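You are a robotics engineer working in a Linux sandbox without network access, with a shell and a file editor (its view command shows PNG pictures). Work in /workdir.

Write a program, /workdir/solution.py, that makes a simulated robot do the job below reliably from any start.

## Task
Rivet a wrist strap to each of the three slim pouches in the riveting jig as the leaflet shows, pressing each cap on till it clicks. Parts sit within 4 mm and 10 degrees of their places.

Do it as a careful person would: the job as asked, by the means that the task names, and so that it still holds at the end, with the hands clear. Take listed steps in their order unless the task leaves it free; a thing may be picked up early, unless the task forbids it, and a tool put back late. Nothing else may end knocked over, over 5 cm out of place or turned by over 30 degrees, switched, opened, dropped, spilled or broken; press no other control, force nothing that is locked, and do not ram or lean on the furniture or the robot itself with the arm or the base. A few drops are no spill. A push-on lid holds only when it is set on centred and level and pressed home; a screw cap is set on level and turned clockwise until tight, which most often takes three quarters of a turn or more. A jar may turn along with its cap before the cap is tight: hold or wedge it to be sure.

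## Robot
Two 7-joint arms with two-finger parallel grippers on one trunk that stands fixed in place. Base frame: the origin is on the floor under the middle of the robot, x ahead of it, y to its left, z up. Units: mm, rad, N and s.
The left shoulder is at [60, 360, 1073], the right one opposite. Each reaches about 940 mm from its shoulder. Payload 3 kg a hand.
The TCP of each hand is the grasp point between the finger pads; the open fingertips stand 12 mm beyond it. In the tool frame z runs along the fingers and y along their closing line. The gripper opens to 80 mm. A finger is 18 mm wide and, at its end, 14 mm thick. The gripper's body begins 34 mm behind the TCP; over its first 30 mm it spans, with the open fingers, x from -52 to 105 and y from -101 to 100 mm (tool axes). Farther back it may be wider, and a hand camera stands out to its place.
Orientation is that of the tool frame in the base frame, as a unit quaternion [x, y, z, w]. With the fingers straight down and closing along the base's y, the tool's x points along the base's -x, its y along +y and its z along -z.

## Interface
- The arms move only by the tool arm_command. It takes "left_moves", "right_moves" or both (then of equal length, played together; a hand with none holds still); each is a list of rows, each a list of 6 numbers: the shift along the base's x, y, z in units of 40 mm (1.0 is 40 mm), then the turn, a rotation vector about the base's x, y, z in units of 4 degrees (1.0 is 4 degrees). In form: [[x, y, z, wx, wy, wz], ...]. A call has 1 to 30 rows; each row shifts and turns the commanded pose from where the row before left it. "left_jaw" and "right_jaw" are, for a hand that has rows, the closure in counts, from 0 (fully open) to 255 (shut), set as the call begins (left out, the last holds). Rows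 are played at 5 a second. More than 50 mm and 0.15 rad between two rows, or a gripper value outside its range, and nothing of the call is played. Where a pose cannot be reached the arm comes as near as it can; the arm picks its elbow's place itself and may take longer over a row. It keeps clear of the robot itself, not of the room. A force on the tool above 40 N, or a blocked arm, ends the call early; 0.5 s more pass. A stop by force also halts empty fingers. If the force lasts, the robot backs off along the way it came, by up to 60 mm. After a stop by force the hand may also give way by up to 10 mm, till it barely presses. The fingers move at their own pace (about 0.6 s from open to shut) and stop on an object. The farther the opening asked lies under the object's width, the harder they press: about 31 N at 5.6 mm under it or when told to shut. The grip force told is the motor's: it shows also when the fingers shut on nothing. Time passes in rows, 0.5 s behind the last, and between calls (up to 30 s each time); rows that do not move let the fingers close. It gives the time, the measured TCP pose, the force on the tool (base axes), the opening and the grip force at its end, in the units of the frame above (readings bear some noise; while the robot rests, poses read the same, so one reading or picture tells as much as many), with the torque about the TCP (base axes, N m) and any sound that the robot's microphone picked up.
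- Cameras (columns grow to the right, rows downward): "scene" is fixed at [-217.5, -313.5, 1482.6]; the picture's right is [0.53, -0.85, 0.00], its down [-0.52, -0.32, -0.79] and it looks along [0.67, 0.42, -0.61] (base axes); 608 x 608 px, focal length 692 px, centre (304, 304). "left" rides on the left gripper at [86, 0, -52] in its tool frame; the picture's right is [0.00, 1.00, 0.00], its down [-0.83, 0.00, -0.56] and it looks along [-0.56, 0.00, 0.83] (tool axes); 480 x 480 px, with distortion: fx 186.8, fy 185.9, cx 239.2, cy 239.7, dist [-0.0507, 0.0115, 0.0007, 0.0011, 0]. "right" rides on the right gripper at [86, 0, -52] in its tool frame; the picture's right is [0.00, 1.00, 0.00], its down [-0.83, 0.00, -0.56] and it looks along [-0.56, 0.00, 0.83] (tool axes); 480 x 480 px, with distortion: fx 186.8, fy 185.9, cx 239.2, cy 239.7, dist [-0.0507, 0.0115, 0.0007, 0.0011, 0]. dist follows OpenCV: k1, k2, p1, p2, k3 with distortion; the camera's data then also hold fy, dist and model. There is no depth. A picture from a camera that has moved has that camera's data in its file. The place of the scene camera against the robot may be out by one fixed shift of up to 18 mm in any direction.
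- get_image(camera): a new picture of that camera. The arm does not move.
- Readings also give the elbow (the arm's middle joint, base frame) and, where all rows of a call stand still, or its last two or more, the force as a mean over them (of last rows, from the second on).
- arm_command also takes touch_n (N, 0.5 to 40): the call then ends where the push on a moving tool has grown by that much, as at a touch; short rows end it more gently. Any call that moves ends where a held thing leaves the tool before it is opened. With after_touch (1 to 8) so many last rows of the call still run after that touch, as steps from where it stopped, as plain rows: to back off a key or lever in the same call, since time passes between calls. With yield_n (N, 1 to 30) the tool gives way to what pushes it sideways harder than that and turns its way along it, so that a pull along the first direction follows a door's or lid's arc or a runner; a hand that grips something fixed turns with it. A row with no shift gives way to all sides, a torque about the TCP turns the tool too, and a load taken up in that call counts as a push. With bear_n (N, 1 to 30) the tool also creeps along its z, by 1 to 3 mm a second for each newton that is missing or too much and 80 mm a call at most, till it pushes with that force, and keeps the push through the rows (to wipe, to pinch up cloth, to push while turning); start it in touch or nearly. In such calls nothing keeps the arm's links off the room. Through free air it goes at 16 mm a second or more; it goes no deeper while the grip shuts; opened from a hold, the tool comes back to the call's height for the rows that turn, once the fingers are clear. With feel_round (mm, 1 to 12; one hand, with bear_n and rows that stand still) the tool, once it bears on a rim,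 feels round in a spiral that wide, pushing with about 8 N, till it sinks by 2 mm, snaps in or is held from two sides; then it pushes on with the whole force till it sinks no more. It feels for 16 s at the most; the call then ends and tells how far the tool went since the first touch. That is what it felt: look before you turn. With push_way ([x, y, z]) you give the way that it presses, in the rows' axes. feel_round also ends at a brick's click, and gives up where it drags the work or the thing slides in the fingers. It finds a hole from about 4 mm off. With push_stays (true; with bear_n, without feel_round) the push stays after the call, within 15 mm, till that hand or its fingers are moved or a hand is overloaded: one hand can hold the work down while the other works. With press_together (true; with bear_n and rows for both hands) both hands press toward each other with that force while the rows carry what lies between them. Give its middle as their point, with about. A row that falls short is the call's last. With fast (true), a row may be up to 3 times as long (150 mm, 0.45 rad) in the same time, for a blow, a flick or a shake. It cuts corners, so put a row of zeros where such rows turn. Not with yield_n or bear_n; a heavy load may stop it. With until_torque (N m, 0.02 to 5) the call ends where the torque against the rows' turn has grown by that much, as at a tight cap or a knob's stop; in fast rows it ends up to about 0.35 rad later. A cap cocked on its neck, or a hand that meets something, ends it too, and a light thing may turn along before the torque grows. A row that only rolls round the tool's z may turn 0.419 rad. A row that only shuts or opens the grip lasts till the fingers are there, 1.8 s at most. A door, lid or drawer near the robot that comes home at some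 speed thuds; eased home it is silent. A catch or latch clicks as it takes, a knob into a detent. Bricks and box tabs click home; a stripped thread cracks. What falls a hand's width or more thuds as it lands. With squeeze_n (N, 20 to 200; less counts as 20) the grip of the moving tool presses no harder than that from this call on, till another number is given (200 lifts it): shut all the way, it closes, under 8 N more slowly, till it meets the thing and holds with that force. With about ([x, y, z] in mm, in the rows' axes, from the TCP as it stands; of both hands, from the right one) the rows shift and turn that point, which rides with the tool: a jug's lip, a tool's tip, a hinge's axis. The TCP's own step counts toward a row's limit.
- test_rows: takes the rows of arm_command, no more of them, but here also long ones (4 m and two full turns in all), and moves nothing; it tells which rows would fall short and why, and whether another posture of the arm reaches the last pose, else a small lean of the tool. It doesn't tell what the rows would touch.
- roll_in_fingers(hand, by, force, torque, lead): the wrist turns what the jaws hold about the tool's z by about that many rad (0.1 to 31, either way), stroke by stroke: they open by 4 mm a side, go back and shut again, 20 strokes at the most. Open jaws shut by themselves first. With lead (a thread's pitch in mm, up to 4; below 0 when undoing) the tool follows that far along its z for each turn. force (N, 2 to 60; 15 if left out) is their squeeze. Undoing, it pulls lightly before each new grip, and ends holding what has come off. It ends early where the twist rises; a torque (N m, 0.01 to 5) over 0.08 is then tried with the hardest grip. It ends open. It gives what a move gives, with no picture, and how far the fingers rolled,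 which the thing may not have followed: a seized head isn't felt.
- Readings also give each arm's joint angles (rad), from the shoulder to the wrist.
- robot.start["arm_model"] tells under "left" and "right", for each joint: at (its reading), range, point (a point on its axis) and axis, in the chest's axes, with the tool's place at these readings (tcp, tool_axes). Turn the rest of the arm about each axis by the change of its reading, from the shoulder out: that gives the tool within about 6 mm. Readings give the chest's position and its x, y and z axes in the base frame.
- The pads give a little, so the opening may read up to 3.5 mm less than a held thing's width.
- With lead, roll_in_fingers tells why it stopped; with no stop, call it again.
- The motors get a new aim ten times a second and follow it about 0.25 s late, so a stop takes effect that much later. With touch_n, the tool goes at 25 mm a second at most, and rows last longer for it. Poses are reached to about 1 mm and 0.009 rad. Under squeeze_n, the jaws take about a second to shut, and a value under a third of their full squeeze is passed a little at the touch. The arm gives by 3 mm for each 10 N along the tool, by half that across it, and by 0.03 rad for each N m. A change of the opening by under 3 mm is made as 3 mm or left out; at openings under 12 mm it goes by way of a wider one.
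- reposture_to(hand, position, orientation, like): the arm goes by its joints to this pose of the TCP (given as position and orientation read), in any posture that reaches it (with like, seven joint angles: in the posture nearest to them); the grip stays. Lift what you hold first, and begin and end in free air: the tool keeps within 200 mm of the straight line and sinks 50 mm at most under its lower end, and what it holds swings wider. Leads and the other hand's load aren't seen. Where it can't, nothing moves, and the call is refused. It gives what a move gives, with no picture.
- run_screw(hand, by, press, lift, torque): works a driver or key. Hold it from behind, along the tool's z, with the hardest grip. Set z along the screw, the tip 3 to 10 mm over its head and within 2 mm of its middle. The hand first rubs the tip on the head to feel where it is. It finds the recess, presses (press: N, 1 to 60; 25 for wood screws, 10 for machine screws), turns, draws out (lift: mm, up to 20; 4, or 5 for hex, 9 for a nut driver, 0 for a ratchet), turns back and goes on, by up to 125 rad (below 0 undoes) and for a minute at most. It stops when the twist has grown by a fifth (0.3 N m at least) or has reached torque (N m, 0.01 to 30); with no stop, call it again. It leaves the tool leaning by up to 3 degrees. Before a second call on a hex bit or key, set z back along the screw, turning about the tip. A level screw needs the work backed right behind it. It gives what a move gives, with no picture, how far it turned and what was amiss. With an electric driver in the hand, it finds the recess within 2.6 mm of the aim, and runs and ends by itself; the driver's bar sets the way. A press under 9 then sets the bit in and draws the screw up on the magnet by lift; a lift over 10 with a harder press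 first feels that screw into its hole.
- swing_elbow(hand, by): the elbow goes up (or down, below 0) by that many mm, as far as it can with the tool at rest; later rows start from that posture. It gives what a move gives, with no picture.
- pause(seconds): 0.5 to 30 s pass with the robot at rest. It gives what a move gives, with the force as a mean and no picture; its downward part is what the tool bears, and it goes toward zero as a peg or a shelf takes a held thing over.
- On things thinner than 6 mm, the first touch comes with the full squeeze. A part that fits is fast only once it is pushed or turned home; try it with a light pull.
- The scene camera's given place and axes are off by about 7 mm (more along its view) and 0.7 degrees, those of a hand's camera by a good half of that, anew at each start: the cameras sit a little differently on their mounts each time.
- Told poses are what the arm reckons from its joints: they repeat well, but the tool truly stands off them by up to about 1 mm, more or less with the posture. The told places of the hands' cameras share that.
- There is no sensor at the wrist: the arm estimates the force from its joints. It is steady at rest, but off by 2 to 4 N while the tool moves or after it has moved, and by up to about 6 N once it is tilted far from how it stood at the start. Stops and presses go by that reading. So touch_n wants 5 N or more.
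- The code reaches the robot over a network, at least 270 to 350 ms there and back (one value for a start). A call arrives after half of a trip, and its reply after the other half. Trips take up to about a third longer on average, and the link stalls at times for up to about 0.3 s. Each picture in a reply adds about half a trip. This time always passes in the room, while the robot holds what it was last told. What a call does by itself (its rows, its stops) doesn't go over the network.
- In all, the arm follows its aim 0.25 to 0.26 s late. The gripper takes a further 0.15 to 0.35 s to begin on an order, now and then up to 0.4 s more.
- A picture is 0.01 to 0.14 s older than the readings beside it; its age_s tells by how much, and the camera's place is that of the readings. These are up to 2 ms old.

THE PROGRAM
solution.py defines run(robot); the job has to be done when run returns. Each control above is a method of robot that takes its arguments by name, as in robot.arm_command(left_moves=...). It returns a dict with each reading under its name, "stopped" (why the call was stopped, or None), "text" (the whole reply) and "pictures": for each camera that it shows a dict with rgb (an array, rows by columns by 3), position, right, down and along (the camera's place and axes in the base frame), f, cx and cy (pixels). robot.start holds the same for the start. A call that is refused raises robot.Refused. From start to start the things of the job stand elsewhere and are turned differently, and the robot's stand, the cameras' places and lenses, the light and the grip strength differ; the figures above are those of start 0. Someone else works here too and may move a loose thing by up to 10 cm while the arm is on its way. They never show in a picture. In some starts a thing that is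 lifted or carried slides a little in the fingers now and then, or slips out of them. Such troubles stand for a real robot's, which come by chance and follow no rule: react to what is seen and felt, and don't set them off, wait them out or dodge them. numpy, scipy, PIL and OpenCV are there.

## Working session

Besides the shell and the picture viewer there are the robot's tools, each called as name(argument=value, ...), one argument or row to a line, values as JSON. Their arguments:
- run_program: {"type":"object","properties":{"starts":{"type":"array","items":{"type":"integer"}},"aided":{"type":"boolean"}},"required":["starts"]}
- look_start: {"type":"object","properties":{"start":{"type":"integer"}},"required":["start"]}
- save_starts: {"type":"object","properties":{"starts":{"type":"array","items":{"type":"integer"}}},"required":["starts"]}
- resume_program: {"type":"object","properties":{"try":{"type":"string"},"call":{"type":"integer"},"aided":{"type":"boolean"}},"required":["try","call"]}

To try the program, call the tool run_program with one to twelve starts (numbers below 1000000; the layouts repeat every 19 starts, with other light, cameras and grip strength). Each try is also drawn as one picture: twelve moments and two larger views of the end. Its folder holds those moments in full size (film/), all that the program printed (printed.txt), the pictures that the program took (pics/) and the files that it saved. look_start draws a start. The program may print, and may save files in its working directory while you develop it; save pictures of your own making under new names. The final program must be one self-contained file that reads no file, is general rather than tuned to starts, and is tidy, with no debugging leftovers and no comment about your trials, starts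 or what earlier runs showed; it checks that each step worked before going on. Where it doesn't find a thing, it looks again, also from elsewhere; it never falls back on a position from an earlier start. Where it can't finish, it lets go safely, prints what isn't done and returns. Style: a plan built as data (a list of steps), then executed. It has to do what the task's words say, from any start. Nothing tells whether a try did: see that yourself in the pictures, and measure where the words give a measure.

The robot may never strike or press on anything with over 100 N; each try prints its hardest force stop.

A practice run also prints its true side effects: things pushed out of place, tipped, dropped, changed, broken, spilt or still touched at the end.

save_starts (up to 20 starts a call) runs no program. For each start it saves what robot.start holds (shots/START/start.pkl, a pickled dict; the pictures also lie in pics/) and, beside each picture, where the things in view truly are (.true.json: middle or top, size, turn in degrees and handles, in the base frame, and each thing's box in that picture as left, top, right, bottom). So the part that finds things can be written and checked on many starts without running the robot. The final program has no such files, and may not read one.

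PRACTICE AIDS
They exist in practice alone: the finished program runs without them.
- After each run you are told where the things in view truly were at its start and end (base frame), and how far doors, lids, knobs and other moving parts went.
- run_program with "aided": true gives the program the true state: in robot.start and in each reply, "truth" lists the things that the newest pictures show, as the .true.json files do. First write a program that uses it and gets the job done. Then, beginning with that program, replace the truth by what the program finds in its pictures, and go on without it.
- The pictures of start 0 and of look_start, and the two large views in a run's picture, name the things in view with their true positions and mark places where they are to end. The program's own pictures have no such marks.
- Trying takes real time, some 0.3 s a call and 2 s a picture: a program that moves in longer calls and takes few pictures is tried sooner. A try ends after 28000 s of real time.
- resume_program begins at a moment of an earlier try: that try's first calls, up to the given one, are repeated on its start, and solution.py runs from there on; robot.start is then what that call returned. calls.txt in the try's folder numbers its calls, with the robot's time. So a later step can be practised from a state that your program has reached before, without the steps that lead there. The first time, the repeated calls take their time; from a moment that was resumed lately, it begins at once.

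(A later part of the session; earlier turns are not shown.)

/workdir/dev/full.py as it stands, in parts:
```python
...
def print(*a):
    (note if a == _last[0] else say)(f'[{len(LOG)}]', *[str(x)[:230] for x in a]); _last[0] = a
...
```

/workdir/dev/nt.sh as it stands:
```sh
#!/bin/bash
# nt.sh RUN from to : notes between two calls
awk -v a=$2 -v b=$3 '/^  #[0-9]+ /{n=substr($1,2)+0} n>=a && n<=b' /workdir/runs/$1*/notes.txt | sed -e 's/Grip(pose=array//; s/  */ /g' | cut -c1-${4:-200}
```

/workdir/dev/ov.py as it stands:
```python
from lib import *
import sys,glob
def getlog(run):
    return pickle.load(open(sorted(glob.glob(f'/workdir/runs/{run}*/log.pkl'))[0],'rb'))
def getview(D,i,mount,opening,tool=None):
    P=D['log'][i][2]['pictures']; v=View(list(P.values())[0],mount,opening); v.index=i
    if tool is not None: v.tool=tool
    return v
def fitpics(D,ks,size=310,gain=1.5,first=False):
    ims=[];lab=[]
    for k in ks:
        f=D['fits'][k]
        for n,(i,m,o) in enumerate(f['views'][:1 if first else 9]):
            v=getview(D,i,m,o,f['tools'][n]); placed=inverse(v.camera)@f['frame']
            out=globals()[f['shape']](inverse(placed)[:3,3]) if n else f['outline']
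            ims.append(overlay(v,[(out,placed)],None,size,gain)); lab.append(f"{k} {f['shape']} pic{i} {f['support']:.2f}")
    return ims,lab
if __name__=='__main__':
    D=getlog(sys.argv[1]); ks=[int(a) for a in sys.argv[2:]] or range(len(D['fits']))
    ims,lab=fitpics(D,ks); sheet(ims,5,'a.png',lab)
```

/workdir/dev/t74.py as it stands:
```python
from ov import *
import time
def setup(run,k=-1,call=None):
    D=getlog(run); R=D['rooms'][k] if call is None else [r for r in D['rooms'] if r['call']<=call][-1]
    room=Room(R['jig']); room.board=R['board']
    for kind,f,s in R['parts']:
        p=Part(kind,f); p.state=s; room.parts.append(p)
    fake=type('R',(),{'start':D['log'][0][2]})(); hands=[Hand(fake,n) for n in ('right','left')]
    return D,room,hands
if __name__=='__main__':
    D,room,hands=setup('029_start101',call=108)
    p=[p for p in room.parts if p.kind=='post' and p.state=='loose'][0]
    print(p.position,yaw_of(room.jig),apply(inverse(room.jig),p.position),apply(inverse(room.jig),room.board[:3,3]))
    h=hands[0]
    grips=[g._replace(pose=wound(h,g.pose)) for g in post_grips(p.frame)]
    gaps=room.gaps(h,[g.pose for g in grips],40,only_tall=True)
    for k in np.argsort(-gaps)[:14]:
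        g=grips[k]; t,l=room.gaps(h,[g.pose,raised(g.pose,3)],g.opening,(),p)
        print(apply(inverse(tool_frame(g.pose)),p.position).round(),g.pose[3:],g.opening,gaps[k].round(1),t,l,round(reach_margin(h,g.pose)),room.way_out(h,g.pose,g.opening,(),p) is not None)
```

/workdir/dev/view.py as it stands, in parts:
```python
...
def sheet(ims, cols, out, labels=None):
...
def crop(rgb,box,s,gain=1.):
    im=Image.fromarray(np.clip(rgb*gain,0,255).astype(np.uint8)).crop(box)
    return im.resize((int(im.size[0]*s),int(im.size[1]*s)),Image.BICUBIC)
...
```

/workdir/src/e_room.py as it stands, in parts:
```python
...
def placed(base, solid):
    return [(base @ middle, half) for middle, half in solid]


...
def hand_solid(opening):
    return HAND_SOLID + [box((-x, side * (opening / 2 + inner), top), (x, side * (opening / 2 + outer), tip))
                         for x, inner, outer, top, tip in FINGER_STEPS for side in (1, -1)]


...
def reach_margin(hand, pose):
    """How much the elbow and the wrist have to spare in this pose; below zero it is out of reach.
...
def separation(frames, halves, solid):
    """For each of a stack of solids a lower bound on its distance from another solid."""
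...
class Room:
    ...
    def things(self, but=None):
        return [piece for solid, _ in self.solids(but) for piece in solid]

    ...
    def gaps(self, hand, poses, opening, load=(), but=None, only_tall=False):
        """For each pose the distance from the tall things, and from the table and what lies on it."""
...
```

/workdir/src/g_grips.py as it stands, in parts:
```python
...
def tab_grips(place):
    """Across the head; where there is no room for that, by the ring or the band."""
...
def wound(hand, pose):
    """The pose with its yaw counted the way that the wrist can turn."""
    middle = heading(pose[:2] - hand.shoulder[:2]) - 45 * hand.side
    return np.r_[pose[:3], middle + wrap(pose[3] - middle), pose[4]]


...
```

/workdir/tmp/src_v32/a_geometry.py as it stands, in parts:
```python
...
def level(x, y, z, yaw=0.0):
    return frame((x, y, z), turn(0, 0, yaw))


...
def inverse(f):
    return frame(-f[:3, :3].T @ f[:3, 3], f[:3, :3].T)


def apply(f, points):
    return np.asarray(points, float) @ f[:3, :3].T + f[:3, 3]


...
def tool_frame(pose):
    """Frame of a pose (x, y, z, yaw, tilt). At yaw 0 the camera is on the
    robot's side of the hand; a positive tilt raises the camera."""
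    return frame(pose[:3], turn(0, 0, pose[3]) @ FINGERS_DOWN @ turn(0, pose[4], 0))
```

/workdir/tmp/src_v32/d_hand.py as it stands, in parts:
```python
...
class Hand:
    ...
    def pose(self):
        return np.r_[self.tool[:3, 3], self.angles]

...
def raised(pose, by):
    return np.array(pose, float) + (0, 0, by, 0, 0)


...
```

```bash
cd /workdir; cp -r src tmp/src_v32; dev/nt.sh 032_start92 56 110 170 | grep -v ' fit' | grep -v '^ #.*left\?_jaw.: \(0\|159\)} $' | grep -v '^ #.*right_jaw.: \(0\|159\)} $' | head -50; echo; dev/nt.sh 032_start86 98 182 170 | grep -v '^ #.*_jaw.: \(0\|159\)} $' | grep -v 'fit.*post_shape pics \[[0-9]*, ' | head -90
```

```text
 #56 t=120.5 l [475.2, 24.2, 796.7] F [-0.2, 0.4, 0.7] w 12.6 {'left_jaw': 215} 
 #57 t=122.2 l [475.2, 24.2, 796.6] F [-0.3, 0.5, 0.8] w 0.0 {'left_jaw': 255} 
[58] INJECTED post [476.0, 24.0, 797.0] [([482.0, -7.0, 756.0], 50.0, 0)]
 #58 t=123.7 l [475.2, 24.2, 796.6] F [-0.4, 0.7, 0.9] w 0.0 
[59] set a post into the left anvil: the post slipped out of the fingers
== set a post into the left anvil (call 59)
grip post [481.8 -7.36 749.09] left ([486.8 , -7.36, 765.09, 0. , 0. ]), opening=20, width=3.4, grade=0)
 #67 t=138.7 l [487.7, -5.6, 792.3] F [-1.0, 1.3, 0.8] w 20.6 {'left_jaw': 191} 
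 #69 t=142.2 l [486.8, -8.1, 764.5] F [-0.1, 1.3, 2.2] w 20.6 {'touch_n': 8} 
 #70 t=144.2 l [486.9, -8.1, 764.5] F [-0.2, 1.3, 2.1] w 3.5 {'left_jaw': 255} 
 #71 t=145.5 l [486.2, -8.3, 795.4] F [-0.1, 1.8, 0.2] w 3.5 
 #72 t=149.8 l [425.6, 309.5, 795.6] F [-0.3, 0.4, 0.9] w 3.5 
 #74 t=151.6 l [425.3, 309.7, 783.6] F [2.9, 1.2, 5.3] w 0.0 
[75] set a post into the left anvil: the post slipped out of the fingers
== set a post into the left anvil (call 75)
 #78 t=158.0 l [330.4, 560.4, 999.8] F [-0.4, 0.3, 0.4] w 80.1 
 #79 t=163.4 l [330.6, 560.7, 999.7] F [0.2, 1.1, 0.8] w 80.1 {'hand': 'left', 'like': [-0.64, -0.6, 0.0, 2.8, 0.0, 0.9, -0.64], 'position': [330.4, 560.4, 999.8], 'orien
examined post [556.9 667.15 762.09] -> [562.48 669.72 764.32] 140 36 0.17953755081169986
examined post [549.35 686.63 762.09] -> [553.63 682.88 768.25] -90 109 0.40884678121046164
examined post [486.47 639.98 762.09] -> [478.4 643.24 769.25] -165 109 0.299810369335273
examined post [586.73 737.72 740.09] -> [585.09 736.41 744.23] -60 39 0.21391868422342397

 #98 t=193.8 r [526.0, 164.5, 777.6] F [-0.1, 0.7, 1.6] w 3.4 
 #99 t=196.1 r [525.7, 164.9, 774.5] F [-0.3, 0.6, 1.2] w 3.4 {'touch_n': 5} stopped in row 7 (right hand): the force on the tool changed by as much as was asked; the com
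height post 2.5 off [-0.34 -0.31] right
 #100 t=197.1 r [526.4, 163.8, 777.7] F [-0.1, 0.3, 0.7] w 3.4 
 #101 t=198.4 r [526.8, 167.2, 777.8] F [0.0, -0.1, 1.0] w 3.4 
 #102 t=200.5 r [526.9, 167.5, 775.5] F [0.0, -0.3, 1.1] w 3.4 {'touch_n': 5} stopped in row 6 (right hand): the force on the tool changed by as much as was asked; the co
height post 3.5 off [0.86 2.29] right
 #103 t=201.5 r [526.0, 166.6, 778.6] F [-0.3, -1.3, 1.5] w 3.4 
 #104 t=202.8 r [524.8, 165.5, 778.5] F [-0.2, -1.3, 1.0] w 3.4 
 #105 t=205.5 r [525.2, 164.8, 772.6] F [0.1, -1.5, 0.9] w 3.4 {'touch_n': 5} stopped in row 8 (right hand): the force on the tool changed by as much as was asked; the co
height post 0.6 off [-0.84 -0.41] right
 #106 t=207.3 r [525.2, 164.8, 772.6] F [0.1, -1.3, 0.7] w 22.3 {'right_jaw': 185} 
 #107 t=209.0 r [525.0, 164.5, 797.5] F [-0.6, -1.2, 0.4] w 22.3 
 fit88 post_shape pics [108] at [519.02 164.55 757.43] yaw 0.2 lean 0.0 moved [-0.81 -0.26 -0. ] support 0.89
== set a post into the right anvil (call 109)
grip post [ 716.32 -161.75 744.1 ] right ([ 725.48, -159.78, 762.2 , 12.12, 0. ]), opening=22, width=3.4, grade=1)
 #109 t=212.1 r [625.6, -159.3, 792.8] F [0.2, 0.9, -0.4] w 22.3 {'right_jaw': 185} 
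 #110 t=213.4 r [685.9, -159.6, 791.6] F [-0.1, -1.4, -0.2] w 22.3 {'right_jaw': 185} 
 #111 t=215.9 r [725.1, -159.9, 791.5] F [-0.1, -0.8, 0.2] w 22.3 {'touch_n': 10, 'right_jaw': 185} 
 fit89 post_shape pics [112] at [ 717.05 -162.47 744.74] yaw 20.1 lean 41.3 moved [ 0.74 -0.72 0.65] support 0.51
 #113 t=218.9 r [727.0, -160.3, 761.7] F [0.1, 0.0, 0.4] w 22.3 {'touch_n': 8} 
 #114 t=221.0 r [726.9, -160.4, 761.7] F [0.3, 0.0, 0.2] w 0.0 {'right_jaw': 255} 
 #115 t=223.2 r [726.9, -160.4, 761.7] F [0.1, 0.0, 0.3] w 22.1 {'right_jaw': 185} 
 #116 t=225.3 r [726.5, -160.3, 791.4] F [-0.1, -0.6, -0.2] w 22.1 {'touch_n': 10} 
 fit90 post_shape pics [119] at [ 720.89 -160.74 740.39] yaw -0.0 lean 0.0 moved [-0.74 -0.83 0. ] support 0.78
 fit91 post_shape pics [119] at [ 715.29 -162.72 743.65] yaw 20.0 lean 44.4 moved [ 1.07 0.07 -0.59] support 0.49
 fit92 post_shape pics [119] at [ 720.93 -160.62 745.39] yaw -159.5 lean 47.1 moved [ 0.87 -0.59 1.14] support 0.66
 fit93 post_shape pics [119] at [ 716.03 -162.02 745.83] yaw 0.7 lean 12.9 moved [ 0.97 -1.11 1.58] support 0.82
 fit94 post_shape pics [119] at [ 717.16 -161.96 747.26] yaw -165.0 lean 108.9 moved [ 0.18 -0.06 0.1 ] support 0.58
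 fit95 post_shape pics [119] at [ 717.48 -162.37 747.14] yaw -150.0 lean 109.0 moved [ 0.12 0.43 -0.02] support 0.51
 fit96 post_shape pics [119] at [ 716.92 -161.05 747.23] yaw 180.0 lean 108.7 moved [ 0.06 -0.14 0.06] support 0.55
examined post [ 719.64 -161.91 740.39] -> [ 720.89 -160.74 740.39] 0 0 0.7847135812267837
[120] set a post into the right anvil: the fingers did not get the post
== set a post into the right anvil (call 120)
grip post [ 720.89 -160.74 740.63] right ([ 702.71, -131.98, 757.56, 30. , -6. ]), opening=80.0, width=3.4, grade=1)
 fit97 post_shape pics [121] at [ 721.19 -161.82 740.63] yaw -0.0 lean 0.0 moved [ 0.3 -1.08 0. ] support 0.71
 #122 t=235.7 r [703.1, -132.9, 757.3] F [0.6, -1.1, 1.8] w 80.0 {'touch_n': 8} 
 #123 t=238.0 r [703.4, -132.8, 757.2] F [0.8, -1.2, 1.2] w 0.0 {'right_jaw': 255} 
 #125 t=241.5 r [701.9, -133.1, 792.4] F [0.8, -1.3, 0.9] w 80.0 
 fit98 post_shape pics [127] at [ 717.41 -157.8 740.63] yaw 0.0 lean 0.0 moved [0.22 0.02 0. ] support 0.02
 fit99 post_shape pics [127] at [ 719.6 -163.27 744.27] yaw -80.0 lean 37.1 moved [-0.15 0.02 -0.22] support 0.04
 fit100 post_shape pics [127] at [ 720.25 -163.04 744.07] yaw -100.0 lean 35.1 moved [-0.39 0.25 -0.41] support 0.04
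 fit101 post_shape pics [127] at [ 725. -164.03 744.42] yaw -140.0 lean 39.7 moved [-0.16 0.14 -0.07] support 0.05
 fit102 post_shape pics [127] at [ 720.16 -169.97 747.59] yaw -120.0 lean 109.0 moved [-0.14 -0.87 0.19] support 0.04
 fit103 post_shape pics [127] at [ 727.48 -163.13 747.37] yaw 30.0 lean 109.0 moved [ 0.02 -0.2 -0.03] support 0.03
 fit104 post_shape pics [127] at [ 718.94 -164.22 747.34] yaw 150.0 lean 109.0 moved [ 0.02 -0.28 -0.06] support 0.03
examined post [ 721.19 -161.82 740.63] -> [ 717.41 -157.8 740.63] 0 0 0.0189558792791174
[128] set a post into the right anvil: the fingers did not get the post
== set a post into the right anvil (call 128)
grip post [ 678.55 -173.53 749.63] right ([ 681.76, -169.7 , 765.63, 50. , 0. ]), opening=20, width=3.4, grade=0)
 #136 t=255.2 r [681.5, -169.7, 791.4] F [1.5, 0.0, 1.0] w 20.4 {'right_jaw': 191} 
 fit112 post_shape pics [137] at [ 678.63 -173.87 749.63] yaw -0.0 lean 0.0 moved [ 0.08 -0.34 -0. ] support 0.88
 #138 t=258.1 r [682.5, -169.5, 775.8] F [1.2, -0.1, 1.1] w 20.4 {'touch_n': 8} stopped in row 7 (right hand): the force on the tool changed by as much as was asked; the 
[139] set a post into the right anvil: the fingers met something beside the post
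== lay a pouch over the left post (call 139)
grip pouch [552.32 395.13 740.63] left ([ 496.74, 387.69, 755.63, -183.64, 0. ]), opening=68, width=46.5, grade=0)
 #139 t=259.2 r [681.7, -170.0, 791.3] F [0.6, -0.2, 0.9] w 20.4 
 #140 t=263.5 r [330.1, -560.2, 999.5] F [1.0, -0.5, -0.1] w 20.4 
 #141 t=270.2 l [495.0, 389.0, 791.6] F [1.3, 1.1, 0.5] w 67.6 {'left_jaw': 38} 
 fit113 either pics [142] at [551.98 395.21 740.63] yaw 176.6 lean 0.0 moved [-0.34 0.08 0. ] support 0.66
 #143 t=273.4 l [497.2, 387.7, 755.3] F [-0.1, 0.5, 1.7] w 67.6 {'touch_n': 8} 
 #144 t=275.9 l [497.2, 387.8, 755.6] F [-0.4, 0.6, 1.7] w 45.1 {'left_jaw': 128} 
 #145 t=277.4 l [496.8, 387.4, 795.5] F [-0.5, 0.8, -0.6] w 45.1 
 #146 t=283.4 l [329.5, 560.5, 1000.3] F [0.5, -0.3, -0.4] w 45.1 
 #147 t=285.6 l [329.1, 560.5, 1000.6] F [-0.5, 0.0, 1.2] w 45.1 {'hand': 'left', 'like': [-0.64, -0.6, 0.0, 2.8, 0.0, 0.9, -0.64], 'position': [329.5, 560.5, 1000.3], 'o
 #148 t=290.7 l [579.7, 284.9, 805.2] F [-1.9, 1.8, -0.6] w 45.1 
 #149 t=292.6 l [591.4, 271.4, 795.0] F [-0.3, 1.8, -0.9] w 45.1 {'touch_n': 10} 
 fit114 post_shape pics [150] at [519.47 259.79 757.43] yaw 0.2 lean 0.0 moved [-0.1 0.27 -0. ] support 0.73
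 fit115 <lambda> pics [150] at [536.82 262.8 779.84] yaw -0.3 lean 0.5 moved [ 0.25 1.95 -0.21] support 0.89
 #151 t=294.6 l [573.8, 269.4, 785.9] F [0.7, -0.1, 0.6] w 45.1 
 #152 t=296.1 l [574.1, 269.5, 780.1] F [0.1, 0.4, 1.1] w 45.1 
 #153 t=299.9 l [574.8, 269.7, 766.1] F [-2.2, 0.3, 5.2] w 45.1 {'touch_n': 5} stopped in row 15 (left hand): the force on the tool changed by as much as was asked; the c
height pouch 0.0 off [0.3 0.7] left
 #154 t=301.7 l [574.8, 269.7, 766.0] F [-1.0, 0.8, 1.8] w 70.1 {'left_jaw': 32} 
 #155 t=303.4 l [574.6, 269.9, 796.1] F [-0.8, 0.7, -1.5] w 70.1 
 fit116 either pics [156] at [520.56 258.95 750.63] yaw 0.5 lean 0.0 moved [ 0.69 -1.04 0. ] support 0.56
== lay a pouch over the middle post (call 157)
grip pouch [418.44 486.26 740.63] left ([469.63, 509.17, 755.63, 12.85, 0. ]), opening=68, width=46.5, grade=0)
 #157 t=306.8 l [470.5, 508.3, 792.2] F [-0.8, -0.4, -0.3] w 67.2 {'left_jaw': 38} 
 fit117 either pics [158] at [418.07 486.56 740.63] yaw 13.0 lean 0.0 moved [-0.37 0.3 0. ] support 0.67
 #159 t=310.8 l [468.5, 510.0, 755.4] F [-0.3, 0.5, 0.5] w 67.2 {'touch_n': 8} 
 #160 t=313.4 l [468.5, 509.9, 755.6] F [-0.2, 0.6, 0.5] w 44.9 {'left_jaw': 128} 
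 #161 t=314.6 l [468.6, 510.4, 794.5] F [-0.7, 0.7, -1.2] w 44.9 
 #162 t=318.9 l [584.3, 193.9, 795.0] F [-2.0, 2.1, -0.2] w 44.9 
 #163 t=320.6 l [590.9, 176.7, 794.7] F [-1.0, 3.0, -1.8] w 44.9 {'touch_n': 10} 
 fit118 post_shape pics [164] at [519.87 164.22 757.43] yaw 0.2 lean 0.0 moved [ 0.05 -0.59 -0. ] support 0.79
 fit119 <lambda> pics [164] at [536.93 167.92 779.93] yaw -0.2 lean 0.6 moved [-0.18 2.23 0.32] support 0.93
 #165 t=322.6 l [574.3, 174.0, 786.6] F [0.8, 0.1, -1.4] w 44.9 
 #166 t=324.1 l [574.0, 173.8, 780.6] F [-0.2, 0.5, -0.8] w 44.9 
 #167 t=328.4 l [574.4, 173.3, 765.8] F [-1.4, 1.0, -0.6] w 44.9 {'touch_n': 5} stopped in row 16 (left hand): the force on the tool changed by as much as was asked; the 
```

```bash
cd /workdir; dev/nt.sh 032_start86 20 52 170 | grep -v '^ #.*_jaw.: \(0\|159\)} $' | grep -v 'either\|board_shape' | head -60; grep -h 'examined post \[ *7[01]' runs/029_start105/notes.txt; cat dev/lib.py | head -60
```

```text
examined pouch [676.5 550.29 740.63] -> [690.26 610.35 741.29] -111 2 0.739448051948052
examined pouch [489.61 389.57 740.63] -> [552.32 395.13 740.57] 176 1 0.9204545454545454
== calibrate the right camera (call 28)
 #28 t=56.8 l [330.2, 560.8, 1000.1] F [0.2, -1.7, -0.1] w 30.2 
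calibrated right [566.55 165.34 739.24] 0.7310480856924446
== find the posts, tabs and caps (call 35)
 #35 t=75.1 r [329.3, -560.3, 998.7] F [0.9, -0.3, 1.1] w 80.0 
 #40 t=85.3 l [330.0, 559.8, 999.3] F [0.8, -0.5, 0.2] w 80.0 
 fit25 post_shape pics [42, 39] at [ 417.08 -228.54 740.63] yaw 0.0 lean 0.0 moved [-0.38 -0.33 0. ] support 0.57
 fit26 post_shape pics [42, 39] at [ 417.7 -230.91 743.32] yaw 100.0 lean 39.2 moved [-0.22 -0.17 -1.16] support 0.43
 fit27 post_shape pics [42, 39] at [ 416.63 -228.84 745.82] yaw 80.0 lean 44.1 moved [-0.39 0.9 1.33] support 0.43
 fit28 post_shape pics [42, 39] at [ 418.59 -225.79 742.9 ] yaw -120.1 lean 37.5 moved [-0.16 -0.81 -1.59] support 0.42
 fit29 post_shape pics [42, 39] at [ 416.78 -223.74 748.75] yaw 90.0 lean 109.0 moved [-0.68 0.69 1.35] support 0.49
 fit30 post_shape pics [42, 39] at [ 414.79 -224.67 746.39] yaw 120.0 lean 109.0 moved [ 0.22 -0.73 -1.02] support 0.43
 fit31 post_shape pics [42, 39] at [ 416.33 -223.82 748.74] yaw 105.0 lean 108.9 moved [-0.16 0.74 1.33] support 0.47
 fit32 post_shape pics [48, 50, 52] at [ 416.7 -228.04 740.63] yaw -0.0 lean 0.0 moved [0.23 0.17 0. ] support 0.67
 fit33 post_shape pics [48, 50, 52] at [ 416.49 -230.34 742.56] yaw 100.0 lean 39.9 moved [ 0.58 0.41 -1.93] support 0.48
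 fit34 post_shape pics [48, 50, 52] at [ 417.04 -229. 744.07] yaw 120.1 lean 38.2 moved [ 0.29 0.43 -0.41] support 0.42
 fit35 post_shape pics [48, 50, 52] at [ 415.74 -229.41 743.35] yaw 80.1 lean 27.2 moved [ 0.72 1.34 -1.13] support 0.40
 fit36 post_shape pics [48, 50, 52] at [ 413.87 -230.21 747.09] yaw -135.0 lean 108.9 moved [ 0.07 0.68 -0.31] support 0.48
 fit37 post_shape pics [48, 50, 52] at [ 413.98 -229.75 746.58] yaw -150.0 lean 108.9 moved [ 0.79 -0.65 -0.83] support 0.49
 fit38 post_shape pics [48, 50, 52] at [ 413.17 -229.42 747.28] yaw -165.0 lean 109.0 moved [ 0.36 -0.22 -0.12] support 0.44
examined post [ 416.47 -228.21 740.63] -> [ 416.7 -228.04 740.63] 0 0 0.6747542603097635
 fit39 post_shape pics [46, 39, 37] at [550.28 -15.94 740.63] yaw 0.0 lean 0.0 moved [-0.38 0.26 0. ] support 0.72
 fit40 post_shape pics [46, 39, 37] at [548.68 -15.38 742.33] yaw -39.7 lean 32.2 moved [ 0.99 -0.83 -2.15] support 0.62
 fit41 post_shape pics [46, 39, 37] at [550.79 -16.82 745.33] yaw -179.6 lean 48.5 moved [ 0.55 -0.62 0.84] support 0.54
 fit42 post_shape pics [46, 39, 37] at [551.71 -15.92 744.56] yaw -140.0 lean 36.9 moved [ 0.09 -0.38 0.07] support 0.37
 fit43 post_shape pics [46, 39, 37] at [547.49 -17.6 747.22] yaw -165.0 lean 108.9 moved [ 0.48 -0.43 -0.19] support 0.51
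 fit44 post_shape pics [46, 39, 37] at [545.92 -15.92 748.05] yaw 165.0 lean 109.0 moved [-0.08 -0.7 0.65] support 0.50
 fit45 post_shape pics [46, 39, 37] at [547.64 -17.75 746.89] yaw -150.0 lean 109.0 moved [ 0.26 0.33 -0.52] support 0.49
examined post [ 715.46 -165.25  740.45] -> [ 720.48 -160.19  740.45] 0 0 0.6726951350326851
import glob as _g
for _f in sorted(_g.glob('/workdir/src/[a-y]_*.py')):
    exec(compile(open(_f).read(), _f, 'exec'))
import pickle
from view import *
np.set_printoptions(precision=2,suppress=True,linewidth=200)
def overlay(view, items, box=None, s=5, gain=1.5, pad=12):
    marks=[]
    for k,(outline,placed) in enumerate(items):
        uv,n=trace(view,outline,placed)
        ok=view.shows(uv)
        marks+= [(u,v,[(255,0,0),(0,255,0),(255,255,0),(0,255,255)][k%4] if o else (255,0,255)) for (u,v),o in zip(uv,ok)]
    if box is None:
        a=np.array([m[:2] for m in marks]); c=(a.min(0)+a.max(0))/2; r=int((a.max(0)-a.min(0)).max()/2+pad)
        box=(int(c[0]-r),int(c[1]-r),int(c[0]+r),int(c[1]+r))
        if s>50: s=s/(2*r)
    import view as V
    return V.grid(view.rgb,box,s,gain,0,marks)
grid=lambda *r: np.array(list(itertools.product(*r)),float)
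def ray(v,u,w):
    K=np.array([[v.focal[0],0,v.centre[0]],[0,v.focal[1],v.centre[1]],[0,0,1.]])
    n=cv2.undistortPointsIter(np.array([[[u,w]]],float),K,np.array(v.dist),None,None,(3,30,1e-9))[0,0]
    return v.camera[:3,3],unit(v.camera[:3,:3]@np.r_[n,1])
def onplane(v,u,w,axis,val):
    o,d=ray(v,u,w); return o+d*(val-o[axis])/d[axis]
def cross2(a,b):
    (o,d),(p,e)=a,b; t=np.linalg.solve(np.c_[d[:2],-e[:2]],(p-o)[:2]); return (o+d*t[0])[:2]
```

```bash
cd /workdir; grep -n 'grip post \[ *7' runs/029_start105/notes.txt | cut -c1-200; n=$(grep -n 'grip post \[ *7' runs/029_start105/notes.txt | head -1 | cut -d: -f1); sed -n "$n,+40p" runs/029_start105/notes.txt | sed -e 's/Grip(pose=array//; s/  */ /g' | cut -c1-150 | grep -v 'lean \(10[0-9]\|[34][0-9]\)\.' | head -30; grep -B9 'examined post \[ *7[01]' runs/032_start86/notes.txt | head -12 | sed 's/  */ /g' | cut -c1-150; cat dev/t48.py; cat dev/view.py | head -40
```

```text
218:grip post [ 711.09 -163.92  749.45] right Grip(pose=array([ 716.09, -163.92,  765.45,    0.  ,    0.  ]), opening=20, width=3.4, grade=0)
grip post [ 711.09 -163.92 749.45] right ([ 716.09, -163.92, 765.45, 0. , 0. ]), opening=20, width=3.4, grade=0)
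 #140 t=258.1 l [330.3, 559.4, 999.8] F [1.1, 0.2, -0.8] w 29.7 
 #141 t=262.2 r [701.5, -177.5, 800.2] F [-0.2, 0.5, 1.7] w 19.8 {'right_jaw': 191} 
 #142 t=264.8 r [715.4, -161.6, 791.9] F [0.3, -0.4, 1.4] w 19.8 {'touch_n': 10, 'right_jaw': 191} 
 fit105 post_shape pics [143] at [ 711.52 -163.47 749.45] yaw -0.0 lean 0.0 moved [0.44 0.45 0. ] support 0.84
 #144 t=267.4 r [716.2, -162.2, 766.4] F [-0.4, -0.1, 1.8] w 19.8 {'touch_n': 8} 
 #145 t=269.5 r [716.2, -162.4, 765.8] F [-0.4, 0.8, 1.5] w 3.3 {'right_jaw': 255} 
 #146 t=271.7 r [716.3, -162.0, 796.8] F [1.1, 0.6, -0.1] w 3.3 {'touch_n': 10} 
 #147 t=274.9 r [661.1, -162.4, 796.4] F [-0.1, 0.2, 0.5] w 3.3 {'touch_n': 10} 
 #148 t=276.3 r [623.9, -161.2, 796.9] F [1.2, 1.2, 1.9] w 3.3 
 #149 t=279.7 r [524.2, 70.4, 796.8] F [-0.3, -0.7, 0.7] w 3.3 
 fit106 anvil_shape pics [150] at [519.15 69.19 760.05] yaw -0.1 lean 0.0 moved [ 0.02 -0.46 0. ] support 0.89
 fit107 <lambda> pics [150] at [520.55 69.87 780.04] yaw 0.1 lean 0.1 moved [ 1.87 0.16 -0. ] support 1.00
 #151 t=281.4 r [523.9, 70.4, 783.1] F [-0.4, 1.2, 1.6] w 3.3 
 #152 t=282.7 r [525.0, 69.9, 778.4] F [-1.3, 1.1, 1.4] w 3.3 
 #153 t=285.1 r [524.3, 70.1, 772.1] F [0.0, 0.7, 1.5] w 3.3 {'touch_n': 5} stopped in row 8 (right hand): the force on the tool changed by as much as
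height post -0.6 off [-0.06 0.43] right
 #154 t=286.9 r [524.3, 70.1, 772.1] F [-0.2, 0.1, 1.4] w 22.2 {'right_jaw': 185} 
 #155 t=288.5 r [524.5, 69.3, 797.0] F [-0.7, 1.5, 1.5] w 22.2 
 fit108 post_shape pics [156] at [518.94 68.89 757.25] yaw -0.1 lean 0.0 moved [-0.2 -0.3 -0. ] support 0.90
== lay a pouch over the left post (call 157)
grip pouch [552.04 394.77 740.45] left ([ 496.41, 387.71, 755.45, -184.03, 0. ]), opening=68, width=46.5, grade=0)
 #157 t=293.0 r [328.8, -558.7, 999.6] F [-1.0, 0.7, 0.9] w 22.2 
 #158 t=298.8 l [494.7, 387.1, 792.5] F [2.2, 1.0, 0.1] w 67.8 {'left_jaw': 38} 
 fit109 pouch_shape pics [159] at [552.2 394.77 740.45] yaw 176.3 lean 0.0 moved [ 0.16 -0. 0. ] support 0.60
 #160 t=301.9 l [497.0, 387.8, 755.6] F [1.7, -0.5, 0.4] w 67.8 {'touch_n': 8} 
 #161 t=303.9 l [497.0, 387.9, 755.7] F [1.7, -0.5, 0.4] w 45.3 {'left_jaw': 128} 
 #162 t=305.3 l [496.6, 387.9, 795.1] F [1.9, 1.0, -1.3] w 45.3 
 #163 t=311.1 l [329.0, 560.4, 1000.5] F [2.1, 0.0, -1.4] w 45.3 
 #164 t=313.7 l [329.5, 560.0, 1000.1] F [-0.1, -1.1, -0.6] w 45.3 {'hand': 'left', 'like': [-0.64, -0.6, 0.0, 2.8, 0.0, 0.9, -0.64], 'position': [329
 #66 t=131.8 l [330.0, 559.3, 998.6] F [-0.4, -1.0, -0.7] w 29.8 
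 #67 t=135.3 r [694.0, -173.8, 791.1] F [-0.4, -0.5, 1.6] w 30.0 {'right_jaw': 159} 
 fit74 post_shape pics [68] at [ 722.26 -160.19 740.63] yaw -0.0 lean 0.0 moved [2.03 1.38 0. ] support 0.61
 fit75 post_shape pics [68] at [ 716.32 -161.75 744.1 ] yaw 20.1 lean 41.3 moved [ 0.5 0.7 -0.39] support 0.58
 fit76 post_shape pics [68] at [ 717.5 -164.87 744.36] yaw 40.0 lean 46.7 moved [ 1.24 -0.65 -0.13] support 0.45
 fit77 post_shape pics [68] at [ 716.92 -161.22 743.85] yaw 0.1 lean 38.4 moved [ 1.26 0.35 -0.63] support 0.63
 fit78 post_shape pics [68] at [ 718.04 -160.73 747.22] yaw 180.0 lean 108.7 moved [ 1.59 0.83 -0.19] support 0.48
 fit79 post_shape pics [68] at [ 718.7 -161.83 747.13] yaw -165.0 lean 108.6 moved [ 2.12 0.72 -0.27] support 0.50
 fit80 post_shape pics [68] at [ 717.23 -160.06 747.36] yaw 165.0 lean 109.0 moved [ 0.65 0.53 -0.04] support 0.34
examined post [ 716.23 -165.57 740.63] -> [ 716.32 -161.75 744.1 ] 20 41 0.5032979945404135
--
 #117 t=227.0 r [711.8, -165.0, 791.7] F [-0.5, -0.6, 0.0] w 30.0 {'touch_n': 10, 'right_jaw': 159} 
from ov import *
D=getlog(sys.argv[1]); a,b=int(sys.argv[2]),int(sys.argv[3]); w=sys.argv[4]
last=None
for i in [0]+list(range(a,b)):
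    n,kw,r=D['log'][i]
    o=[(tuple(int(c) for c in t['centre']),int(t['yaw']),t.get('tilt')) for t in r.get('truth') or [] if w in t['name'] and 'size' in t]
    if o!=last: print(i,n,r.get('heard',''),o)
    last=o
import pickle, sys, numpy as np
from PIL import Image, ImageDraw
def load(run): 
    import glob
    return pickle.load(open(glob.glob(f'/workdir/runs/{run:03d}_*/log.pkl')[0],'rb'))
def pic(L,i):
    return list(L[i]['pictures'].values())[0]
def sheet(ims, cols, out, labels=None):
    ims=[Image.fromarray(i) if isinstance(i,np.ndarray) else i for i in ims]
    w=max(i.size[0] for i in ims); h=max(i.size[1] for i in ims)
    W=Image.new('RGB',(w*cols,h*((len(ims)+cols-1)//cols)))
    d=ImageDraw.Draw(W)
    for k,i in enumerate(ims):
        W.paste(i,((k%cols)*w,(k//cols)*h))
        if labels: d.text(((k%cols)*w+3,(k//cols)*h+3),str(labels[k]),fill=(255,255,0))
    W.save('/workdir/tmp/'+out)
def crop(rgb,box,s,gain=1.):
    im=Image.fromarray(np.clip(rgb*gain,0,255).astype(np.uint8)).crop(box)
    return im.resize((int(im.size[0]*s),int(im.size[1]*s)),Image.BICUBIC)
def grid(rgb,box,s,gain=1.,step=5,marks=None,lines=None):
    im=crop(rgb,box,s,gain); d=ImageDraw.Draw(im)
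    f=lambda u,v:((u+.5-box[0])*s,(v+.5-box[1])*s)
    if step:
        for u in range((box[0]//step+1)*step,box[2],step):
            x=f(u,0)[0]; d.line([(x,0),(x,6)],fill=(255,255,0))
            if u%(2*step)==0: d.text((x-8,8),str(u),fill=(255,255,0))
        for v in range((box[1]//step+1)*step,box[3],step):
            y=f(0,v)[1]; d.line([(0,y),(6,y)],fill=(255,255,0))
            if v%(2*step)==0: d.text((8,y-5),str(v),fill=(255,255,0))
    for m in (marks if marks is not None else []):
        x,y=f(*m[:2]); d.ellipse([x-1,y-1,x+1,y+1],fill=(255,0,0) if len(m)<3 else m[2])
    for l in (lines or []):
        d.line([f(*p) for p in l],fill=(0,255,0))
    return im
```

```bash
cd /workdir; f(){ dev/nt.sh $1 $2 $3 170 | grep -v '^ #' | grep -v '^ fit' | uniq -c | head -${4:-25}; echo; }; f 032_start83 249 445; f 032_start89 290 458; f 032_start86 256 297
```

```text
      1 [250] lay a strap tab over the right post: the tab slipped out of the fingers
      1 == lay a strap tab over the right post (call 250)
      1 examined tab [430.82 -58.82 751.39] -> [474.98 -59.7 750.58] -1 2 0.6157590945638476
      1 slide tab [474.98 -59.7 750.63] (array([474.98, -59.7 , 766.13, 89.11, 0. ]), array([15. , -0.23, 0. , 0. , 0. ]))
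      1 examined tab [445.78 -59.24 750.63] -> [481.79 -59.11 750.34] -1 2 0.5846022995983289
      1 slide tab [481.79 -59.11 750.63] (array([474.8 , -63.01, 766.13, -0.84, 0. ]), array([-13.1 , -7.31, 0. , 0. , 0. ]))
      1 examined tab [424.5 -65.77 750.63] -> [479.14 -60.79 750.52] -1 2 0.631118755476519
      1 slide tab [479.14 -60.79 750.63] (array([475.64, -62.73, 766.13, -1.14, 0. ]), array([-13.14, -7.24, 0. , 0. , 0. ]))
      1 examined tab [421.81 -67.15 750.63] -> [475.03 -63.31 750.52] -2 1 0.6688656656143719
      1 slide tab [475.03 -63.31 750.63] False
      1 examined tab [308.95 151.19 779.16] -> [346.83 164.12 778.8 ] -7 4 0.1675240343313856
      1 examined tab [280.74 432.26 739.38] -> [280.74 432.26 739.38] 0 0 0.0
      1 examined tab [293.3 520.79 777.2 ] -> [293.3 520.79 777.2 ] 0 0 0.0
      1 examined tab [592.75 -50.22 757.49] -> [550.89 -49.7 758.51] 178 2 0.2845151386049097
      1 examined tab [586.55 124.55 771.05] -> [552.53 144.35 757.25] 174 7 0.35526562624863056
      1 slide tab [552.53 144.35 757.25] None
      1 examined tab [595.6 -51.36 758.83] -> [553. -45.45 757.65] 171 4 0.32916154179558355
      1 slide tab [553. -45.45 757.65] None
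      1 examined tab [308.94 152.99 778.22] -> [347.24 165.06 775.86] -6 20 0.16150295817816257
      1 examined tab [285.17 339.77 744.47] -> [285.17 339.77 744.47] 0 0 0.0
      1 examined tab [593.54 110.42 760.96] -> [581.95 150.71 760.84] 100 5 0.2719451485610525
      1 examined tab [311.23 -35.13 783.68] -> [258.08 -21.16 774.3 ] 159 14 0.18338758653367526
      1 examined tab [494. 52.72 757.74] -> [459.81 57.06 745.45] -172 6 0.27108283992522886
      1 [445] lay a strap tab over the right post: no tab can be got at
      1 == lay a strap tab over the right post (call 445)

      1 [291] lay a strap tab over the right post: the tab slipped out of the fingers
      1 == lay a strap tab over the right post (call 291)
      1 examined tab [431.34 -58.67 750.53] -> [475.75 -58.94 749.77] 0 1 0.5880283063224858
      1 slide tab [475.75 -58.94 750.11] (array([475.75, -58.94, 765.61, 89.71, 0. ]), array([15. , -0.08, 0. , 0. , 0. ]))
      1 examined tab [446.55 -58.79 750.11] -> [478.16 -58.83 749.63] 0 2 0.5782977234315221
      1 slide tab [478.16 -58.83 750.11] (array([471.22, -62.82, 765.61, -0.11, 0. ]), array([-13. , -7.47, 0. , 0. , 0. ]))
      1 examined tab [420.96 -66.22 750.11] -> [475.54 -60.51 749.3 ] -1 2 0.6523865949235137
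      1 slide tab [475.54 -60.51 750.11] (array([475.54, -60.51, 765.61, 89.26, 0. ]), array([15. , -0.19, 0. , 0. , 0. ]))
      1 examined tab [446.35 -60.13 750.11] -> [476.82 -60.14 749.79] -1 1 0.5677478397060997
      1 slide tab [476.82 -60.14 750.11] False
      1 examined tab [272.09 334.71 748.73] -> [272.09 334.71 748.73] 0 0 0.0
      1 examined tab [279.78 497.34 765.47] -> [279.78 497.34 765.47] 0 0 0.0
      1 examined tab [308.76 148.75 784.16] -> [340.99 168.61 773.56] 8 8 0.16889718550419874
      1 examined tab [594.86 -50.77 757.59] -> [546.76 -56.62 765.45] -175 5 0.3421270171407286
      1 slide tab [546.76 -56.62 765.45] (array([543.49, -58.92, 780.8 , -84.9 , 0. ]), array([-24.55, -17.25, 0. , 0. , 0. ]))
      1 examined tab [566.06 -69.96 760.25] -> [566.06 -69.96 760.25] -175 0 0.0
      1 examined tab [487.45 127.69 782.12] -> [531.17 113.56 810.83] -26 4 0.28022915134131676
      1 examined tab [594.31 -51.96 758.2 ] -> [553.2 -44.87 757.8 ] 174 4 0.41863029275868624
      1 slide tab [553.2 -44.87 757.8 ] None
      1 examined tab [505.04 -29.54 733.29] -> [530.16 -20.36 743.95] 9 17 0.19292120095956283
      1 examined tab [282.04 497.78 770.19] -> [282.04 497.78 770.19] 0 0 0.0
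      1 examined tab [417.67 167.06 757.81] -> [470.78 160.91 762.14] 1 0 0.5045725461265869
      1 examined tab [493.81 153.63 743.09] -> [530.87 147.55 758.77] -5 3 0.26377133039075984
      1 [458] lay a strap tab over the right post: no tab can be got at
      1 == lay a strap tab over the right post (call 458)

      1 [257] lay a strap tab over the middle post: the tab slipped out of the fingers
      1 == set a cap on the left post (call 257)
      1 examined tab [478.23 138.65 751.38] -> [522.74 136.72 750.15] -3 1 0.5948294930691274
      1 grip cap [ 651.91 -164.12 759.63] right ([ 651.91, -164.12, 772.43, 10. , 0. ]), opening=26, width=11.7, grade=1)
      1 examined cap [615.86 -65.08 740.63] -> [615.29 -65.34 740.46] -10 9 0.6921417325538485
      1 grip cap [615.29 -65.34 740.63] left ([615.29, -65.34, 753.43, 0. , 0. ]), opening=26, width=11.7, grade=0)
      1 [297] INJECTED cap [496.0, 196.0, 903.0] [([410.0, 243.0, 746.0], -167.0, 102)]
      1 [298] set a cap on the left post: the cap slipped out of the fingers
      1 == set a cap on the left post (call 298)
```

```bash
cd /workdir/dev; cat > t85.py <<'E'
from t74 import *
D,room,hands=setup('032_start83',call=250); 
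p=[p for p in room.parts if p.kind=='tab' and p.state!='fitted'][0]; p.state='loose'
p.frame=level(474.98,-59.7,750.63,-1)
print(apply(inverse(room.jig),p.position))
for h in hands:
  for g in list(tab_grips(p.frame))[14:]:
    g=g._replace(pose=wound(h,g.pose))
    t,l=room.gaps(h,[g.pose,raised(g.pose,3)],g.opening,(),p)
    S=placed(tool_frame(raised(g.pose,3)),hand_solid(g.opening))
    worst=min((float(separation(m[None,None],hf[None],[t])[0]),i,k) for i,(m,hf) in enumerate(S) for k,t in enumerate(room.things(p)))
    print(h.name,apply(inverse(p.frame),g.pose[:3]).round(),g.pose[3].round(),g.opening,t.round(),l.round(1),round(reach_margin(h,g.pose)),np.round(worst,1),apply(inverse(room.jig),room.things(p)[worst[2]][0][:3,3]).round())
k=[i for i,f in enumerate(D['fits']) if f['shape']=='lying_tab_shape' and 250<f['views'][0][0]<275 and f['support']>0.55]
ims=[]
for i,m,o in D['fits'][k[-1]]['views']:
    ims.append(crop(getview(D,i,m,o).rgb,(90,30,390,330),2,1.3))
sheet(ims,2,'a.png')
E
python t85.py
```

```text
[ -41.15 -124.54   10.  ]
right [-8.  0. 13.] -1.0 27.3 [125. 126.] [-9.1 -8.9] 215 [-8.9 11.  47. ] [-45. -84.  21.]
right [-8.  0. 13.] 179.0 27.3 [70. 71.] [-9.1 -8.9] 172 [-8.9 12.  47. ] [-45. -84.  21.]
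right [-25.   0.  13.] -1.0 28 [140. 141.] [-2.2 -2.2] 203 [-2.2 11.  47. ] [-45. -84.  21.]
right [-25.   0.  13.] 179.0 28 [86. 87.] [-2.2 -2.2] 176 [-2.2 12.  47. ] [-45. -84.  21.]
right [-25.   0.  13.] -1.0 23.5 [140. 141.] [-2.2 -2.2] 203 [-2.2 11.  47. ] [-45. -84.  21.]
right [-25.   0.  13.] 179.0 23.5 [86. 87.] [-2.2 -2.2] 176 [-2.2 12.  47. ] [-45. -84.  21.]
right [-44.   0.  13.] -1.0 18.5 [158. 159.] [-7. -7.] 188 [-7. 11.  3.] [-92. -95.  14.]
right [-44.   0.  13.] 179.0 18.5 [104. 105.] [-7. -7.] 180 [-7. 12.  3.] [-92. -95.  14.]
right [-44.   0.  13.] -1.0 14.0 [158. 159.] [-4.8 -4.8] 188 [-4.8 11.   3. ] [-92. -95.  14.]
right [-44.   0.  13.] 179.0 14.0 [104. 105.] [-4.8 -4.8] 180 [-4.8 12.   3. ] [-92. -95.  14.]
left [-8.  0. 13.] -1.0 27.3 [125. 126.] [-9.1 -8.9] 188 [-8.9 11.  47. ] [-45. -84.  21.]
left [-8.  0. 13.] -181.0 27.3 [70. 71.] [-9.1 -8.9] 188 [-8.9 12.  47. ] [-45. -84.  21.]
left [-25.   0.  13.] -1.0 28 [140. 141.] [-2.2 -2.2] 192 [-2.2 11.  47. ] [-45. -84.  21.]
left [-25.   0.  13.] -181.0 28 [86. 87.] [-2.2 -2.2] 198 [-2.2 12.  47. ] [-45. -84.  21.]
left [-25.   0.  13.] -1.0 23.5 [140. 141.] [-2.2 -2.2] 192 [-2.2 11.  47. ] [-45. -84.  21.]
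left [-25.   0.  13.] -181.0 23.5 [86. 87.] [-2.2 -2.2] 198 [-2.2 12.  47. ] [-45. -84.  21.]
left [-44.   0.  13.] -1.0 18.5 [158. 159.] [-7. -7.] 188 [-7. 11.  3.] [-92. -95.  14.]
left [-44.   0.  13.] -181.0 18.5 [104. 105.] [-7. -7.] 202 [-7. 12.  3.] [-92. -95.  14.]
left [-44.   0.  13.] -1.0 14.0 [158. 159.] [-4.8 -4.8] 188 [-4.8 11.   3. ] [-92. -95.  14.]
left [-44.   0.  13.] -181.0 14.0 [104. 105.] [-4.8 -4.8] 202 [-4.8 12.   3. ] [-92. -95.  14.]
```

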